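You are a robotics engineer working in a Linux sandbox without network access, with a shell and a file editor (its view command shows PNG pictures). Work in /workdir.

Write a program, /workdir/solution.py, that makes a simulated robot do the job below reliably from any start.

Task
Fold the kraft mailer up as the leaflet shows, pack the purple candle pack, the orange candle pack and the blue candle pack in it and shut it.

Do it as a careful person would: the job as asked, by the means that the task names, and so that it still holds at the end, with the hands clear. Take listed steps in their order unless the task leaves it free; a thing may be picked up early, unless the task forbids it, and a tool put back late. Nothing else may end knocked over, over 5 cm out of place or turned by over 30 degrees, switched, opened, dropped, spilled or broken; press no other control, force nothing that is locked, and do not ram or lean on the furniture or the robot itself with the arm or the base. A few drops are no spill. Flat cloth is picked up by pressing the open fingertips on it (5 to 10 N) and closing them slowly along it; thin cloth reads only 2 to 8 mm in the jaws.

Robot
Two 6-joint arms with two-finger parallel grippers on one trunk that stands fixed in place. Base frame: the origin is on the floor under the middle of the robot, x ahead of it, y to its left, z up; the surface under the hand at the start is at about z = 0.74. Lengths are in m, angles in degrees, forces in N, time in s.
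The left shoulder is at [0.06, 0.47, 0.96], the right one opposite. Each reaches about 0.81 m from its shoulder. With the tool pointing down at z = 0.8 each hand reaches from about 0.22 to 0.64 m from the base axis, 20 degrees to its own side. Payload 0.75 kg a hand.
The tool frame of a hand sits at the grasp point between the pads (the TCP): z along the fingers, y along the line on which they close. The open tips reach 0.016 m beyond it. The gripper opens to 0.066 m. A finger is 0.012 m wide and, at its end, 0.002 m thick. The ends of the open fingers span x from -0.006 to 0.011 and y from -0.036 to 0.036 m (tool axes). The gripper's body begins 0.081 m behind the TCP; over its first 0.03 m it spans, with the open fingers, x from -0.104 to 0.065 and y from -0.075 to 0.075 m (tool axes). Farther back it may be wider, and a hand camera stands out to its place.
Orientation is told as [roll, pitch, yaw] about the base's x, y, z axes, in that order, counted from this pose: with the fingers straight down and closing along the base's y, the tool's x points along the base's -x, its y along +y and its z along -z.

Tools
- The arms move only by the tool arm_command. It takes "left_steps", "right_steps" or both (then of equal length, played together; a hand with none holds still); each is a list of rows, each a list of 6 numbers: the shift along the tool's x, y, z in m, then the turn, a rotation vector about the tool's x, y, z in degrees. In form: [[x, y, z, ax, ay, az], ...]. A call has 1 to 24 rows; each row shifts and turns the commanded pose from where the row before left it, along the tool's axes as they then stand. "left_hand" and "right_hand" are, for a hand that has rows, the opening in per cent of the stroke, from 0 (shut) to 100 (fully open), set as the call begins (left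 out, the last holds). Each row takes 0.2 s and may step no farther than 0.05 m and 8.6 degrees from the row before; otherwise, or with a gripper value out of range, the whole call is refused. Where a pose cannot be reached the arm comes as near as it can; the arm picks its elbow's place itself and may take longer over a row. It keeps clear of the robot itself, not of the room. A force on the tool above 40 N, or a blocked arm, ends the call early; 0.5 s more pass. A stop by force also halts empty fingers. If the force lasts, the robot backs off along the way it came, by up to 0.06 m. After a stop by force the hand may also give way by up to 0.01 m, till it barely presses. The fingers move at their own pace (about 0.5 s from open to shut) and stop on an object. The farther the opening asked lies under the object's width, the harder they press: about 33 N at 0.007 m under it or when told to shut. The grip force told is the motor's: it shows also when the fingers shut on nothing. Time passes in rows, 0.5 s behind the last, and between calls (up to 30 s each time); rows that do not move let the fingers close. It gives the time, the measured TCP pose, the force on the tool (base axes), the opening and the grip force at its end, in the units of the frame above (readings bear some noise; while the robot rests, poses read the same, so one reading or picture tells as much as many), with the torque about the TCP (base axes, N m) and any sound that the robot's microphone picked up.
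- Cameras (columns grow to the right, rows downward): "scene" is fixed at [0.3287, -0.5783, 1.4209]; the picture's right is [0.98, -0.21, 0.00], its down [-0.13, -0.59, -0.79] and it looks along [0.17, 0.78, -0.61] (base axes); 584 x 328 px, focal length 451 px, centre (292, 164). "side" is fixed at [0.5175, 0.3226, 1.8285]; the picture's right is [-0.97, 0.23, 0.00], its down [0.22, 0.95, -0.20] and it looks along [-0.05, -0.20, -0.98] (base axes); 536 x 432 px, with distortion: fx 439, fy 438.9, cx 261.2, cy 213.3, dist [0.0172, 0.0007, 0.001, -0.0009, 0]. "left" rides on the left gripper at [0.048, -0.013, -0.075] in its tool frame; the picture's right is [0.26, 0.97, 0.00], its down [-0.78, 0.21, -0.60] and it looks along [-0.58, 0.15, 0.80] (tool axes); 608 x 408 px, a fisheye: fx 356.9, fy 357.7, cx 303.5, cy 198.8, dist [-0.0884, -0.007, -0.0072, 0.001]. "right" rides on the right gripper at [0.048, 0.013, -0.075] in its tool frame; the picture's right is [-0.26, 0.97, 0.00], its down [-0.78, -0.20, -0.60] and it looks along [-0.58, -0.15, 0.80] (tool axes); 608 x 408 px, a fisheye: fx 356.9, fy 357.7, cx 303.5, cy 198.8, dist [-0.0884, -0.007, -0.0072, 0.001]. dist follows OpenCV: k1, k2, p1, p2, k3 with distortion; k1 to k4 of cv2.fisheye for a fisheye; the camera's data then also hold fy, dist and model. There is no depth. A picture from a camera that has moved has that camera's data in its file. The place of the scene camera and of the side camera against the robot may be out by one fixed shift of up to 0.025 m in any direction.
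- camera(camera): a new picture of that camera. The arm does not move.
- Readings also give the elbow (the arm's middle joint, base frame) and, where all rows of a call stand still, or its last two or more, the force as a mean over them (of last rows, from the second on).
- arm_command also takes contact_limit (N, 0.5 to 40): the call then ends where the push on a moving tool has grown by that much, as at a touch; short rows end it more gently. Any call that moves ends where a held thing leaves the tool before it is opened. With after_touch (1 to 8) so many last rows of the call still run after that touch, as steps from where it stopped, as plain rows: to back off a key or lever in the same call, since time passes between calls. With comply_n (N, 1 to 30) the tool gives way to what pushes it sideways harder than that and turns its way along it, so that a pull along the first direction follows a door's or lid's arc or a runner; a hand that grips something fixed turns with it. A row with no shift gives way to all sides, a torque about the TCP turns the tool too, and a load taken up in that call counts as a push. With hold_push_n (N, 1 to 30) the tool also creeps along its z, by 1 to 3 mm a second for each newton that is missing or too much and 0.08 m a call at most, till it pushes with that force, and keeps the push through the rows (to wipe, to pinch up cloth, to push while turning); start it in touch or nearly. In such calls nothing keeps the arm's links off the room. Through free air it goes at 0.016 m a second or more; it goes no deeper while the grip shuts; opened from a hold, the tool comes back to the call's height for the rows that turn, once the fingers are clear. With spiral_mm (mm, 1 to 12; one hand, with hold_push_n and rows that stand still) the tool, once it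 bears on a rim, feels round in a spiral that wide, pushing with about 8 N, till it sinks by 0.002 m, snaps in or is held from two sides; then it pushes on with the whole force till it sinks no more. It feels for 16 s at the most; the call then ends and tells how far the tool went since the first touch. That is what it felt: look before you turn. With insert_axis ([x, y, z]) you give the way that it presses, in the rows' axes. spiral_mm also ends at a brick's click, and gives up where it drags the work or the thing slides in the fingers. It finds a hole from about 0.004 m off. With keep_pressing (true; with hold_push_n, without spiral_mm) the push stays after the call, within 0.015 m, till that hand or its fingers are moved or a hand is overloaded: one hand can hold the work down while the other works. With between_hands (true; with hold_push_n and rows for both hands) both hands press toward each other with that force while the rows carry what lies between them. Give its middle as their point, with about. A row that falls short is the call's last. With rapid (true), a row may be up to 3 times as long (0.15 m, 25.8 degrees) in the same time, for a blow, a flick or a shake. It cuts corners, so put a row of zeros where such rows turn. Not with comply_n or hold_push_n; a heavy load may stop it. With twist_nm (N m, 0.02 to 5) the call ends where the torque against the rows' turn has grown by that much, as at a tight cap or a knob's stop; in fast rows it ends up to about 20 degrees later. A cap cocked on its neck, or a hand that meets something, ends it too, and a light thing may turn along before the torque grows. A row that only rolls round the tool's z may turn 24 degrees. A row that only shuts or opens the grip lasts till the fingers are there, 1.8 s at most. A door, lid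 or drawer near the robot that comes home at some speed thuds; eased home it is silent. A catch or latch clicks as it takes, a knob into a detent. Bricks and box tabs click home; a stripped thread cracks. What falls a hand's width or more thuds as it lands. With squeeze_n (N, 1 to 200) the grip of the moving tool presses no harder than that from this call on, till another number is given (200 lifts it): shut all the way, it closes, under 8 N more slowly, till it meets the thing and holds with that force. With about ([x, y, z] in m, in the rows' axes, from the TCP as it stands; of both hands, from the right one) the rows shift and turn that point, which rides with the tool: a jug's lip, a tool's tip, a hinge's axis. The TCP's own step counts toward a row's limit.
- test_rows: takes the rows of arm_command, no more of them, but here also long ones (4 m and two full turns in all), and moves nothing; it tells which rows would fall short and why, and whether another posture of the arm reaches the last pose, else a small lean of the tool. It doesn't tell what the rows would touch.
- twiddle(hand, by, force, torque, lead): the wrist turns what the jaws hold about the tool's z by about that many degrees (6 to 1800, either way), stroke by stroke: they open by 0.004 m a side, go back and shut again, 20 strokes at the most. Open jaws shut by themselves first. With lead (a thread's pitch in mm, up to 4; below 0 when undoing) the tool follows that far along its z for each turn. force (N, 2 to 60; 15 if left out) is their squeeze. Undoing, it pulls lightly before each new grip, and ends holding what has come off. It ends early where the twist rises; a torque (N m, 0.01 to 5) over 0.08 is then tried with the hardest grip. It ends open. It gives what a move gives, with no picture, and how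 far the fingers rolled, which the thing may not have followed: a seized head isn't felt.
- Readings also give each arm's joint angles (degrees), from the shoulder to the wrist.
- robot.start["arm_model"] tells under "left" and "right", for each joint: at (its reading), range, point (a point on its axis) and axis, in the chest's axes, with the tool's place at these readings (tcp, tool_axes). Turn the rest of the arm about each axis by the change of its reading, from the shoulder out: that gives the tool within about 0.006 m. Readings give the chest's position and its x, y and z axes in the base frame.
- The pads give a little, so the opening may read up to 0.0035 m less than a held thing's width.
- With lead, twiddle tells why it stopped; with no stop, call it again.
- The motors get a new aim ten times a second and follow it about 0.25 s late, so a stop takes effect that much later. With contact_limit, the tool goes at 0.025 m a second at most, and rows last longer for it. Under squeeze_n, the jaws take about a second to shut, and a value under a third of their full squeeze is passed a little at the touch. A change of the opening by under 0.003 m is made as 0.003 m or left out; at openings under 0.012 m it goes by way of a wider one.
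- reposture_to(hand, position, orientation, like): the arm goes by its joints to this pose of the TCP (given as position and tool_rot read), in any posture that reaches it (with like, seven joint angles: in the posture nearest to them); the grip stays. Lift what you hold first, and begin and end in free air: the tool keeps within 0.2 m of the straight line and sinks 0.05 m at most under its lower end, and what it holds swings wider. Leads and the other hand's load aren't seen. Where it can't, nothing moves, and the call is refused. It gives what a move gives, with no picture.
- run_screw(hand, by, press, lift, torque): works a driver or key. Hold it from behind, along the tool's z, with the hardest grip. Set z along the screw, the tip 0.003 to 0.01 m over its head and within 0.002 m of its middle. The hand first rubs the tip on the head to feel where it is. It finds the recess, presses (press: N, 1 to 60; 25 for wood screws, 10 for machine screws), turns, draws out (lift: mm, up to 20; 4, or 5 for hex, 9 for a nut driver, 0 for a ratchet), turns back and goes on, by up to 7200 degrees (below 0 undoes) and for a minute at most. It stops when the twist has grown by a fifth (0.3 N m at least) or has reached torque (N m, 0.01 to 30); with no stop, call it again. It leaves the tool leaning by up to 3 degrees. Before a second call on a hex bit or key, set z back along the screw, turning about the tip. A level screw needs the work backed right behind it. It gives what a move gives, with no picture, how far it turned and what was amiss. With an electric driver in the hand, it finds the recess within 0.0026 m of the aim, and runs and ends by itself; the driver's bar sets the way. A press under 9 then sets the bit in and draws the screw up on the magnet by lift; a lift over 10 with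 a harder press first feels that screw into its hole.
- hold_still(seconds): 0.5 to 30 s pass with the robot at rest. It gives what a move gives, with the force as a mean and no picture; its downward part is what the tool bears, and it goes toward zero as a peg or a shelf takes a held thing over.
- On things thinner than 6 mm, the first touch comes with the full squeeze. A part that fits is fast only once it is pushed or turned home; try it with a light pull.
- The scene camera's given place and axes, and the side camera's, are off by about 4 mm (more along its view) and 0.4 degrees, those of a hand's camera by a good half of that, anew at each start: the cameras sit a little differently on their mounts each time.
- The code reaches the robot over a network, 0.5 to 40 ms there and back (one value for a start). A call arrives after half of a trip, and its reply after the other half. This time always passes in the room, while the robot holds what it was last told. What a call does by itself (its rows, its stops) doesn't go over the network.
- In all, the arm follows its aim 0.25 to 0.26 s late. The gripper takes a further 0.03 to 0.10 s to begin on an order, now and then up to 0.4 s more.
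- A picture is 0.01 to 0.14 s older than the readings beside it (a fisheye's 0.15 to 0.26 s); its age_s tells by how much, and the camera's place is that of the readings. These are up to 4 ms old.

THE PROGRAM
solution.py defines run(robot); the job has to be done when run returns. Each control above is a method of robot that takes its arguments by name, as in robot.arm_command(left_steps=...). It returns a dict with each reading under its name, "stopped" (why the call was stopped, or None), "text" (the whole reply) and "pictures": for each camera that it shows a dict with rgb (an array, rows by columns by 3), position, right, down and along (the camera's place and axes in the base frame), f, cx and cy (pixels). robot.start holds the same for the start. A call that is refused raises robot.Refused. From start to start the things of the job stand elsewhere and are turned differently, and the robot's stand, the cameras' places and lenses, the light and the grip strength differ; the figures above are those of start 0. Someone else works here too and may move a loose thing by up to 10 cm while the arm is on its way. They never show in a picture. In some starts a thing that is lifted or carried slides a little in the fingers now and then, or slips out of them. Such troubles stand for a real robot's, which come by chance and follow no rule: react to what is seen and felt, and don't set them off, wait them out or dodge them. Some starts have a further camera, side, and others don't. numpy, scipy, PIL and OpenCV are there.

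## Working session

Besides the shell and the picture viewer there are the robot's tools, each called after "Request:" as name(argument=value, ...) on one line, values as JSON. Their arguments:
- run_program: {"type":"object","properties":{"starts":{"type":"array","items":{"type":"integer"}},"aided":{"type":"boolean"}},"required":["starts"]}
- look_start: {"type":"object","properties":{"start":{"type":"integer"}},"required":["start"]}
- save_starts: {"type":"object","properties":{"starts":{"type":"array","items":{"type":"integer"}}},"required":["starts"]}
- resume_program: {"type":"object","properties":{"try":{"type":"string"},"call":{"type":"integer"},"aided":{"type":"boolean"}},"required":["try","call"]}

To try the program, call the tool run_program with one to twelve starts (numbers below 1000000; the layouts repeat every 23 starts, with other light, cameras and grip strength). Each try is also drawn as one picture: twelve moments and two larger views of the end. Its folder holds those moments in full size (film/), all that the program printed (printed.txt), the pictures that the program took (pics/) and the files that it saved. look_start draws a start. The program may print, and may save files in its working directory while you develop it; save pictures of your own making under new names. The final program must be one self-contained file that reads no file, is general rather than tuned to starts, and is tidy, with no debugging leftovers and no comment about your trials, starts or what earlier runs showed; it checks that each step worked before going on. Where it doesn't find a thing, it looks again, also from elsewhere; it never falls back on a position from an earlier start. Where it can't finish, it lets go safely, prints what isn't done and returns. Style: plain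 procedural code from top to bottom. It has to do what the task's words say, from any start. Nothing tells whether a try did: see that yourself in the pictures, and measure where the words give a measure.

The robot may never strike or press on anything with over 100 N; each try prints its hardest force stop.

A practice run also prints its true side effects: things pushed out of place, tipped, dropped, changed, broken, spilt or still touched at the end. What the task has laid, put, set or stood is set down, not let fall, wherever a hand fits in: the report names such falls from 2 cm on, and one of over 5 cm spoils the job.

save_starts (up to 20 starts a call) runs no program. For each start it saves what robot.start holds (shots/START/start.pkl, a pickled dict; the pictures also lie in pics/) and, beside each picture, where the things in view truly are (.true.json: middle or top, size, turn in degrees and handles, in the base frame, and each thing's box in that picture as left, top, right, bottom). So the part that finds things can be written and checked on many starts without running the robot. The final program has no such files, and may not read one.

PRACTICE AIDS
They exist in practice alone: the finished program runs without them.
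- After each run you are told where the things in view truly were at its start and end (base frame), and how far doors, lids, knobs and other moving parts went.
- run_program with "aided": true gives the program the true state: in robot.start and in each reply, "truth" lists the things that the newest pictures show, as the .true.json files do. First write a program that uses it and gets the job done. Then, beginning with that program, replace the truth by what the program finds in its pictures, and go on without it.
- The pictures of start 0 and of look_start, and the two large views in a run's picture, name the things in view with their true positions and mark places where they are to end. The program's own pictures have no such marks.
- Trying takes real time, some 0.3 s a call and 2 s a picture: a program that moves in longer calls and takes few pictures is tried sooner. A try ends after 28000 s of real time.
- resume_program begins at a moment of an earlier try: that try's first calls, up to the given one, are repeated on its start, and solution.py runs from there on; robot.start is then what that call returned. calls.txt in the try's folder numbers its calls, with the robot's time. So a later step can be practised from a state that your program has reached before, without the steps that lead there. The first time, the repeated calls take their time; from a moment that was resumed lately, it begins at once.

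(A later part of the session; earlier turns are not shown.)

```bash
cd /workdir; wc -l src/*.py dev/dbg.py; cat src/a_geom.py
```

```text
  275 src/a_geom.py
  324 src/b_motion.py
  466 src/d_fold.py
   88 dev/dbg.py
 1153 total
"""Folds a kraft mailer, packs three candle packs in it and shuts it.

Lengths are in mm and angles in degrees unless a name says otherwise.  A pose is a 4 x 4 matrix.
A hand's pose is that of the point between its fingertips, with the tool's axes.
"""
from itertools import groupby, product
from types import SimpleNamespace

import cv2
import numpy as np
from scipy import ndimage
from scipy.optimize import least_squares
from scipy.spatial import cKDTree
from scipy.spatial.transform import Rotation

TABLE = 740.0
HANDS = ("left", "right")
X, Y, Z = np.eye(3)
FAR = np.array([[5000.0, 0, 0]])


class Trouble(Exception):
    """A step cannot be done, or did not work."""


# ---------------------------------------------------------------- geometry

def sin(angle):
    return np.sin(np.radians(angle))


def cos(angle):
    return np.cos(np.radians(angle))


def unit(vector):
    vector = np.asarray(vector, float)
    return vector / np.linalg.norm(vector, axis=-1, keepdims=True)


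def wrap(angle):
    return (angle + 180) % 360 - 180


def frame(place=(0, 0, 0), axes=np.eye(3)):
    pose = np.eye(4)
    pose[:3, :3] = axes
    pose[:3, 3] = place
    return pose


def shift(x=0, y=0, z=0):
    return frame((x, y, z))


def spin(axis, angle):
    """Matrix of a turn about a unit axis."""
    k = np.array([[0, -axis[2], axis[1]], [axis[2], 0, -axis[0]], [-axis[1], axis[0], 0]])
    return np.eye(3) + sin(angle) * k + (1 - cos(angle)) * k @ k


def turn(axis, angle, through=(0, 0, 0)):
    axes = spin(axis, angle)
    return frame(through - axes @ through, axes)


def invert(pose):
    return frame(-pose[:3, :3].T @ pose[:3, 3], pose[:3, :3].T)


def apply(pose, points):
    return np.asarray(points, float) @ pose[:3, :3].T + pose[:3, 3]


def on_table(x, y, yaw):
    return frame((x, y, TABLE), spin(Z, yaw))


def yaw_of(pose):
    return np.degrees(np.arctan2(pose[1, 0], pose[0, 0]))


def rotation_between(a, b):
    return Rotation.from_matrix(a[:3, :3].T @ b[:3, :3]).as_rotvec(degrees=True)


def blend(a, b, share):
    axes = a[:3, :3] @ Rotation.from_rotvec(share * rotation_between(a, b), degrees=True).as_matrix()
    return frame(a[:3, 3] + share * (b[:3, 3] - a[:3, 3]), axes)


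def steps_between(a, b, length, angle):
    return max(np.linalg.norm(b[:3, 3] - a[:3, 3]) / length, np.linalg.norm(rotation_between(a, b)) / angle)


def aim(tip, along, across):
    """A hand's pose: fingertips at tip, pointing along, closing as nearly as can be across."""
    along = unit(along)
    across = unit(across - along * np.dot(across, along))
    return frame(tip, np.column_stack([np.cross(across, along), across, along]))


def leaning(tilt, toward):
    """The direction of fingers whose hand leans by tilt toward the given azimuth."""
    return np.array([-sin(tilt) * cos(toward), -sin(tilt) * sin(toward), -cos(tilt)])


# ---------------------------------------------------------------- the arms

SHOULDER = {"left": np.array([60.0, 470, 960]), "right": np.array([60.0, -470, 960])}
JOINT_SIGN = {"left": np.array([-1, 1, 1, -1, 1, -1]), "right": np.ones(6)}
JOINT_RANGE = np.array([[-175, 175], [-104, 70], [18, 178], [-175, 175], [-105, 126], [-175, 175]])
UPPER_ARM = np.array([59.5, 0, 300])
FOREARM = 300.0
TIP = np.array([2.0, 0, 18])  # from the tool's grasp point
HAND_LENGTH = np.array([0, 0, 200.0]) + TIP
DOWN = np.diag([-1.0, 1, -1])
OPEN = 66.0


def arm_links(hand, q):
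    """The hand's pose, and a point on and the direction of each joint's axis."""
    r1 = spin(Z, q[0])
    r2 = r1 @ spin(Y, q[1])
    r3 = r2 @ spin(Y, q[2])
    r4 = r3 @ spin(Z, q[3])
    r5 = r4 @ spin(Y, q[4])
    r6 = r5 @ spin(Z, q[5])
    elbow = SHOULDER[hand] + r2 @ UPPER_ARM
    wrist = elbow + FOREARM * r3[:, 2]
    points = np.array([SHOULDER[hand], SHOULDER[hand], elbow, wrist, wrist, wrist])
    axes = np.array([r1[:, 2], r2[:, 1], r3[:, 1], r4[:, 2], r5[:, 1], r6[:, 2]])
    return frame(wrist + r6 @ HAND_LENGTH, r6), points, axes


def forward(hand, q):
    return arm_links(hand, q)[0]


def postures(hand, pose):
    """The two sets of joint angles, one for each way to bend the wrist, that give a pose."""
    wrist = apply(pose, -HAND_LENGTH) - SHOULDER[hand]
    upper = np.linalg.norm(UPPER_ARM)
    kink = np.arctan2(UPPER_ARM[0], UPPER_ARM[2])
    c = (wrist @ wrist - upper ** 2 - FOREARM ** 2) / (2 * upper * FOREARM)
    if abs(c) > 1:
        return []
    bend = np.arccos(c)
    pitch = np.arctan2(np.hypot(*wrist[:2]), wrist[2]) - np.arctan2(FOREARM * np.sin(bend), upper + FOREARM * c)
    arm = np.degrees([np.arctan2(wrist[1], wrist[0]), pitch - kink, bend + kink])
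    w = (spin(Z, arm[0]) @ spin(Y, arm[1] + arm[2])).T @ pose[:3, :3]
    return [np.r_[arm, np.degrees([np.arctan2(s * w[1, 2], s * w[0, 2]), s * np.arccos(np.clip(w[2, 2], -1, 1)),
                                   np.arctan2(s * w[2, 1], -s * w[2, 0])])] for s in (1, -1)]


def nearest_posture(hand, pose, near):
    found = [near + wrap(q - near) for q in postures(hand, pose)]
    return min(found, key=lambda q: np.abs(q - near).sum()) if found else None


def joint_room(q):
    """How far a posture is from the joints' stops and from a straight wrist."""
    return min((q - JOINT_RANGE[:, 0]).min(), (JOINT_RANGE[:, 1] - q).min(), 2 * (abs(q[4]) - 5))


def hand_blocks():
    """The hand as boxes (lowest corner, highest corner), and the finger that each moves with."""
    blocks = [((-24, -76, -120), (18, 76, -90), 0), ((-37, -45, -153), (23, 45, -118), 0),
              ((-108, -23, -158), (-57, 23, -106), 0), ((-62, -25, -158), (-22, 25, -122), 0),
              ((15, -28, -118), (64, 28, -88), 0), ((-27, -35, -243), (23, 35, -153), 0)]
    for finger in (1, -1):
        for back in range(10, 100, 10):
            flare = min(68, back - 3)
            near, far = sorted([finger * 0.09 * (back - 10), finger * (2 + 0.37 * flare)])
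            blocks.append(((-5 - 0.42 * flare, near, -back), (5 + 0.28 * flare, far, 10 - back), finger))
    return [np.array(column, float) for column in zip(*blocks)]


BLOCK_LOW, BLOCK_HIGH, BLOCK_FINGER = hand_blocks()
CORNERS = np.array([[i, j, k] for i in (0, 1) for j in (0, 1) for k in (0, 1)])


def blocks_at(gap, skip):
    """The hand's boxes at an opening, without the last skip mm of the fingers."""
    keep = BLOCK_HIGH[:, 2] <= -skip
    offset = np.outer(BLOCK_FINGER * gap / 2, Y)
    return (BLOCK_LOW + offset)[keep], (BLOCK_HIGH + offset)[keep]


def hand_clearance(pose, gap, points, skip=0):
    """The least distance from the hand to some points; below 0 where they are inside it."""
    low, high = blocks_at(gap, skip)
    local = apply(invert(pose), points)[:, None]
    outside = np.maximum(low - local, local - high)
    return (np.linalg.norm(np.maximum(outside, 0), axis=2) + np.minimum(outside.max(2), 0)).min()


def hand_corners(pose, gap, skip=0):
    low, high = blocks_at(gap, skip)
    return apply(pose, (low[:, None] + CORNERS * (high - low)[:, None]).reshape(-1, 3))


def arm_points(hand, q, gap):
    """Points on the hand and the forearm."""
    pose, joints, axes = arm_links(hand, q)
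    ring = [side * 33 * axes[4] + up * 24 * np.cross(axes[3], axes[4]) for side in (-1, 1) for up in (-1, 1)]
    forearm = [joints[3] - back * axes[3] + offset for back in range(0, 300, 25) for offset in ring]
    return np.vstack([hand_corners(pose, gap), forearm])


# ---------------------------------------------------------------- the mailer
# Its frame has the origin on the table under the middle of the base, x to the right and y toward the lid.
# A panel's own frame is that of the flat blank with z = 0 in the middle of the card.

CARD = 3.0
WALL_HINGE, LID_HINGE, TUCK_HINGE = 54.0, 118.7, 225.0
EAR_HINGE, WING_HINGE = 99.8, 92.0
OUTER_HINGE, TOP_HINGE, INNER_HINGE, INNER_EDGE = 103.3, 168.3, 175.3, 239.3
SIDES = {"left": -1, "right": 1}
ENDS = {"front": -1, "back": 1}


def mirrored(half):
    return half + [(-x, y) for x, y in reversed(half)]


def mailer_panels():
    """Each panel's parent, a point on its hinge, the way that it points from there, and its outline."""
    panels = {
        "base": (None, None, None, mirrored([(OUTER_HINGE, -54), (OUTER_HINGE, 54)])),
        "front": ("base", -WALL_HINGE * Y, -Y, mirrored([(3, -108.5), (9, -113), (12, -119), (99, -119), (99, -54)])),
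        "back": ("base", WALL_HINGE * Y, Y, mirrored([(99, 54), (99, LID_HINGE)])),
        "lid": ("back", LID_HINGE * Y, Y, mirrored([(WING_HINGE, LID_HINGE), (WING_HINGE, TUCK_HINGE)])),
        "tuck": ("lid", TUCK_HINGE * Y, Y, mirrored([(88, TUCK_HINGE), (88, 266), (84.5, 277), (77, 283), (70, 284.5)])),
    }
    ear = [(EAR_HINGE, 57.3), (145.5, 57.3), (149, 61), (149, 101.5), (127, 115.7), (EAR_HINGE, 117.7)]
    wing = [(92, 121), (110, 126.5), (125, 138), (137, 151), (149, 168), (149, 199.5), (92, 220.5)]
    for side, s in SIDES.items():
        for end, e in ENDS.items():
            panels[f"{side} {end} ear"] = (end, s * EAR_HINGE * X, s * X, [(s * x, e * y) for x, y in ear])
        panels[f"{side} wing"] = ("lid", s * WING_HINGE * X, s * X, [(s * x, y) for x, y in wing])
        for name, parent, near, far, wide, narrow in (
                ("outer", "base", OUTER_HINGE, TOP_HINGE, 55.3, 55.3),
                ("top", f"{side} outer", TOP_HINGE, INNER_HINGE, 53, 52),
                ("inner", f"{side} top", INNER_HINGE, INNER_EDGE, 51.6, 48)):
            outline = [(s * near, -wide), (s * far, -narrow), (s * far, narrow), (s * near, wide)]
            panels[f"{side} {name}"] = (parent, s * near * X, s * X, outline)
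    return panels


PANELS = mailer_panels()


def panel_frame(name, folds):
    """A panel's pose in the mailer's frame, given the angle of each fold that is not flat."""
    parent, hinge, outward, _ = PANELS[name]
    if parent is None:
        return shift(z=CARD / 2)
    return panel_frame(parent, folds) @ turn(np.cross(outward, Z), folds.get(name, 0), hinge)


def panel_samples(name, spacing=6.0):
    outline = np.array(PANELS[name][3], np.float32)
    xs, ys = (np.arange(low + 2, high, spacing) for low, high in zip(outline.min(0), outline.max(0)))
    points = [(x, y) for x in xs for y in ys if cv2.pointPolygonTest(outline, (float(x), float(y)), False) > 0]
    for a, b in zip(outline, np.roll(outline, -1, 0)):
        points += list(np.linspace(a, b, int(np.linalg.norm(b - a) / spacing) + 1, endpoint=False))
    return np.column_stack([points, np.zeros(len(points))])


SAMPLES = {name: panel_samples(name) for name in PANELS}


def mailer_points(folds, without=()):
    return np.vstack([FAR] + [apply(panel_frame(name, folds), SAMPLES[name]) for name in PANELS if name not in without])
```

```bash
cd /workdir; cat src/b_motion.py
```

```text
# ---------------------------------------------------------------- moving the arms
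# The joints are soft, rub, and are read with an offset.  Each command therefore leads the wanted
# angles by what friction, weight and the wanted push take up.

STIFFNESS = np.array([110, 230, 230, 50, 100, 13.0])  # N m per radian
HALF_TURN = turn(Z, 180)
FULL_SQUEEZE = 200

job = SimpleNamespace()
arms = {hand: SimpleNamespace() for hand in HANDS}


def begin(robot):
    job.robot, job.reading = robot, robot.start
    job.box, job.folds, job.obstacles, job.pinned = None, dict.fromkeys(PANELS, 0.0), [], False
    for hand, arm in arms.items():
        arm.offset, arm.push, arm.load = np.zeros(6), np.zeros(3), None
        restart(hand)


def restart(hand):
    """Takes the place where the hand is for the place where it was told to be."""
    arm = arms[hand]
    arm.told, arm.goal, arm.lead = pose_read(hand), joints(hand), np.zeros(6)


def pose_read(hand):
    axes = Rotation.from_euler("xyz", job.reading[hand + "_tool_rot"], degrees=True).as_matrix() @ DOWN
    return frame(1000 * np.array(job.reading[hand + "_position"]), axes) @ frame(TIP)


def joints(hand):
    """The true joint angles."""
    read = np.array(job.reading[hand + "_joint angles"])[[0, 1, 3, 4, 5, 6]] * JOINT_SIGN[hand]
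    if abs(read[4]) > 10:
        read = nearest_posture(hand, pose_read(hand), read)
    return read + arms[hand].offset


def pose_of(hand):
    return forward(hand, joints(hand))


def goal_of(hand):
    return forward(hand, arms[hand].goal)


def gap_of(hand):
    return 1000 * job.reading[hand + "_finger_gap"]


def friction_band(hand, q):
    """The leads at which each joint begins to move backward and forward."""
    pose, points, axes = arm_links(hand, q)
    masses = [(0.8, 0.3 * points[1] + 0.7 * points[2], 2), (0.7, (points[2] + points[3]) / 2, 4),
              (0.3, points[3] + 40 * pose[:3, 2], 5), (0.6, points[3] + 110 * pose[:3, 2] - 15 * pose[:3, 0], 6)]
    load = np.zeros(6)
    for mass, place, borne_by in masses:
        load[:borne_by] += -9.81e-3 * mass * (np.cross(place - points, Z) * axes).sum(1)[:borne_by]
    middle = np.array([0, -0.53, 0.40, -0.05, 0.06, 0]) + np.array([0, -0.119, -0.225, -0.66, -0.51, 0.86]) * load
    width = np.array([0.23, -0.06, 0.25, 0.05, 0.03, 0.34]) + np.array([0, 0.097, 0.036, 0.35, 0.21, -1]) * abs(load)
    return middle - np.maximum(width, 0), middle + np.maximum(width, 0)


def command_for(hand, q):
    """The pose to ask for so that the joints come to q."""
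    arm = arms[hand]
    arm.lead = np.clip(arm.lead + 4 * (q - arm.goal), *friction_band(hand, q))
    arm.goal = q
    pose, points, axes = arm_links(hand, q)
    torque = np.cross(axes, pose[:3, 3] - points) @ arm.push / 1000
    return forward(hand, q - arm.offset + arm.lead + np.degrees(torque / STIFFNESS))


def rows_between(a, b, count):
    a, b = a @ frame(-TIP), b @ frame(-TIP)
    turning = list(rotation_between(a, b) / count)
    return [[float(value) for value in list(blend(a, b, i / count)[:3, :3].T @ (b[:3, 3] - a[:3, 3]) / count / 1000) + turning]
            for i in range(count)]


def call(**arguments):
    """Plays rows.  Tells whether they ran to their end, which they don't when something leaves the fingers."""
    job.reading = job.robot.arm_command(**arguments)
    stopped = job.reading["stopped"]
    if stopped and "left the tool" not in stopped:
        for hand in HANDS:
            arms[hand].push = np.zeros(3)
            restart(hand)
        raise Trouble("the arm was stopped: " + stopped)
    return not stopped


def reposture(hand, q, splits=2):
    """Goes to a posture by the joints.  After it the pose that the robot was told is known exactly."""
    arm = arms[hand]
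    start, lead = arm.goal, arm.lead
    asked = command_for(hand, q)
    tool = asked @ frame(-TIP)
    try:
        job.reading = job.robot.reposture_to(
            hand=hand, position=(tool[:3, 3] / 1000).tolist(), like=np.insert((q - arm.offset) * JOINT_SIGN[hand], 2, 0).tolist(),
            orientation=Rotation.from_matrix(tool[:3, :3] @ DOWN).as_euler("xyz", degrees=True).tolist())
        arm.told = asked
    except job.robot.Refused as refusal:
        arm.goal, arm.lead = start, lead
        if not splits:
            raise Trouble(f"the {hand} arm cannot change its posture: {refusal}") from None
        for part in (0.4 * start + 0.6 * q, q):
            reposture(hand, part, splits - 1)


def opening(hand, gap, squeeze):
    return {} if gap is None else {hand + "_hand": float(np.clip(100 * gap / OPEN, 0, 100)), "squeeze_n": squeeze}


def drive(hand, path, gap=None, squeeze=FULL_SQUEEZE, pushes=None):
    """Plays a list of postures, with an opening and a push (N) for each posture."""
    arm = arms[hand]
    pushes = [arm.push] * len(path) if pushes is None else pushes
    rows = []
    for q, arm.push in zip(path, pushes):
        asked = command_for(hand, q)
        rows += rows_between(arm.told, asked, int(steps_between(arm.told, asked, 46, 8.4)) + 1)
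        arm.told = asked
    for first in range(0, len(rows), 24):
        if not call(**{hand + "_steps": rows[first:first + 24]}, **opening(hand, gap, squeeze)):
            reached = int(np.argmin(np.abs(np.array(path) - joints(hand)).max(1)))
            reposture(hand, path[reached])
            if reached + 1 < len(path):
                drive(hand, path[reached + 1:], gap, squeeze, pushes[reached + 1:])
            return


def grip(hand, gap, squeeze=FULL_SQUEEZE):
    """Sets the opening and tells the one that the fingers have reached."""
    call(**{hand + "_steps": [[0] * 6] * 4}, **opening(hand, gap, squeeze))
    return gap_of(hand)


def wait(seconds):
    job.reading = job.robot.hold_still(seconds=seconds)


def trace(hand, q, poses, pace=25.0):
    """Joint angles that lead from q along straight lines through the poses; None where the arm can't."""
    path = []
    for target in poses:
        start, share = forward(hand, q), 0.0
        stride = 1 / max(1, np.ceil(steps_between(start, target, pace, min(8, pace / 3.5))))
        while share < 1 - 1e-6:
            for part in (1, 0.5, 0.25, 0.1):
                ahead = min(1, share + part * stride)
                found = nearest_posture(hand, blend(start, target, ahead), q)
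                if found is None:
                    return None
                if np.abs(found - q).max() < 14:
                    break
            q, share = found, ahead
            path.append(q)
    return path


def move(hand, poses, pace=25.0, gap=None, squeeze=FULL_SQUEEZE, pushes=None):
    """Straight moves through poses, by pace mm in each fifth of a second, pushing with a force (N) at each."""
    path, forces = [arms[hand].goal], [arms[hand].push]
    for i, pose in enumerate(poses):
        part = trace(hand, path[-1], [pose], pace)
        if part is None or min(joint_room(q) for q in part) < -3:
            raise Trouble(f"the {hand} arm cannot follow a move")
        path += part
        forces += list(np.linspace(forces[-1], np.zeros(3) if pushes is None else pushes[i], len(part) + 1)[1:])
    drive(hand, path[1:], gap, squeeze, forces[1:])


def press(hand, force):
    """Presses down with a force (N) from where the hand is."""
    arm = arms[hand]
    wanted = 0.8 * force
    for _ in range(3):
        pushes = np.linspace(arm.push, (*arm.push[:2], -wanted), 2 + int(abs(wanted + arm.push[2]) / 4))[1:]
        drive(hand, [arm.goal] * len(pushes), pushes=pushes)
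        missing = force - job.reading[hand + "_contact_force"][2]
        if abs(missing) < 0.12 * force or not force:
            return
        wanted = np.clip(wanted + 0.8 * missing, 0.3 * force, 2 * force)


def settle(hand, within=0.8):
    """Takes out what friction has left between the hand and its goal."""
    arm = arms[hand]
    for _ in range(3):
        miss = arm.goal - joints(hand)
        if np.linalg.norm(goal_of(hand)[:3, 3] - pose_of(hand)[:3, 3]) < within:
            return
        low, high = friction_band(hand, arm.goal)
        edge = 0.1 * (high - low)
        moved = np.where(miss > 0, np.maximum(arm.lead + miss, high - edge), np.minimum(arm.lead + miss, low + edge))
        arm.lead = np.where(np.abs(miss) < 0.05, arm.lead, moved)
        asked = forward(hand, arm.goal - arm.offset + arm.lead)
        rows, arm.told = rows_between(arm.told, asked, 2), asked
        call(**{hand + "_steps": rows})


# ---------------------------------------------------------------- finding a way

def other(hand):
    return HANDS[hand == "left"]


def room_around(hand, q, gap, points):
    """The least distance of the hand and forearm from the table, the robot's stand, the other arm and the points."""
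    pose = forward(hand, q)
    own = arm_points(hand, q, gap)
    if arms[hand].load is not None:
        own = np.vstack([own, apply(pose, arms[hand].load)])
    partner = other(hand)
    theirs = arm_points(partner, arms[partner].goal, gap_of(partner))
    near = np.vstack([points.data, theirs])
    near = near[np.linalg.norm(near - apply(pose, (0, 0, -100)), axis=1) < 190]
    return min(own[:, 2].min() - TABLE, np.maximum(own[:, 0] - 195, own[:, 2] - 835).min(),
               points.query(own)[0].min(), cKDTree(theirs).query(own)[0].min() - 15,
               hand_clearance(pose, gap, near) if len(near) else 100)


def surroundings():
    points = [FAR] + job.obstacles
    if job.box is not None:
        points.append(apply(job.box, mailer_points(job.folds)))
    return cKDTree(np.vstack(points))


def joint_line(hand, a, b):
    count = max(1, int(np.ceil(np.abs(b - a).max() / 8)), int(np.ceil(steps_between(forward(hand, a), forward(hand, b), 36, 8))))
    return list(np.linspace(a, b, count + 1)[1:])


def way_points(hand, q):
    """Postures from which to leave or reach q: itself, then ever farther up and back."""
    pose = forward(hand, q)
    home = unit((SHOULDER[hand] - pose[:3, 3]) * (1, 1, 0))
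    found = [q]
    for distance in (50, 100, 160, 230):
        for direction in (Z, -pose[:3, 2], unit(Z + home)):
            higher = nearest_posture(hand, frame(distance * direction) @ pose, q)
            if higher is not None and joint_room(higher) > 0 and np.abs(higher - q).max() < 100:
                found.append(higher)
    return found


def find_way(hand, target, gap):
    """Postures by which the arm gets to the target without touching anything."""
    start, points = arms[hand].goal, surroundings()
    ends = [room_around(hand, q, gap, points) for q in (start, target)]

    def free(a, b, wanted):
        line = joint_line(hand, a, b)
        return all(room_around(hand, line[i], gap, points) > wanted for i in np.argsort(np.abs(np.linspace(-1, 1, len(line)))))

    for margin in (25, 12, 5):
        outs = [q for q in way_points(hand, start) if q is start or free(start, q, min(margin, ends[0] - 2))]
        ins = [q for q in way_points(hand, target) if q is target or free(target, q, min(margin, ends[1] - 2))]
        pairs = [(a, b) for a in outs for b in ins]
        pairs.sort(key=lambda pair: np.abs(np.diff([start, *pair, target], axis=0))[:, :3].sum())
        for a, b in pairs:
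            if free(a, b, min([margin] + [room - 2 for room, q, end in zip(ends, (a, b), (start, target)) if q is end])):
                return [q for q in (a, b) if q is not start and q is not target] + [target]
    raise Trouble(f"the {hand} arm finds no free way")


def travel(hand, target, gap):
    """Takes the hand through free air to a posture."""
    arm = arms[hand]
    arm.push = np.zeros(3)
    way = find_way(hand, target, max(gap, gap_of(hand)))
    gap = gap if arm.load is None else None
    path = [arm.goal]
    for q in way:
        if path[-1][4] * q[4] > 0:
            path += joint_line(hand, path[-1], q)
        else:
            drive(hand, path, gap)
            reposture(hand, q)
            path = [q]
    drive(hand, path, gap)
    reposture(hand, target)


def best_posture(hand, poses, flips=(False, True)):
    """For a row of poses: the room that the joints have, the first posture, and the hand's half turn if any."""
    best = (-np.inf, -np.inf, None, None)
    theirs = cKDTree(arm_points(other(hand), arms[other(hand)].goal, gap_of(other(hand))))
    for flip in flips:
        roll = HALF_TURN if flip else np.eye(4)
        for q in postures(hand, poses[0] @ roll):
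            path = trace(hand, q, [pose @ roll for pose in poses], 40)
            if path is None:
                continue
            room = min(joint_room(p) for p in path)
            for p in path[::2]:
                points = arm_points(hand, p, 0)
                room = min(room, np.maximum(points[:, 0] - 195, points[:, 2] - 835).min(), theirs.query(points)[0].min() - 20,
                           hand_clearance(forward(hand, p), 0, theirs.data) - 5,
                           hand_corners(forward(hand, p), 0, 60)[:, 2].min() - TABLE)
            score = min(room, 12) - np.abs(q - arms[hand].goal).max() / 40
            if room > 0 and score > best[0]:
                best = (score, room, q, roll)
    return best[1:]


def reach(hand, poses, gap, flips=(False, True)):
    """Brings the hand to the first pose, such that it can go on through the others.  Returns its half turn."""
    room, q, roll = best_posture(hand, poses, flips)
    if q is None:
        raise Trouble(f"the {hand} arm cannot reach")
    travel(hand, q, gap)
    return roll


def park(hand):
    """Takes a hand up and out to its own side."""
    reach(hand, [aim((360, 420 if hand == "left" else -300, 960), -Z, Y)], OPEN)
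```

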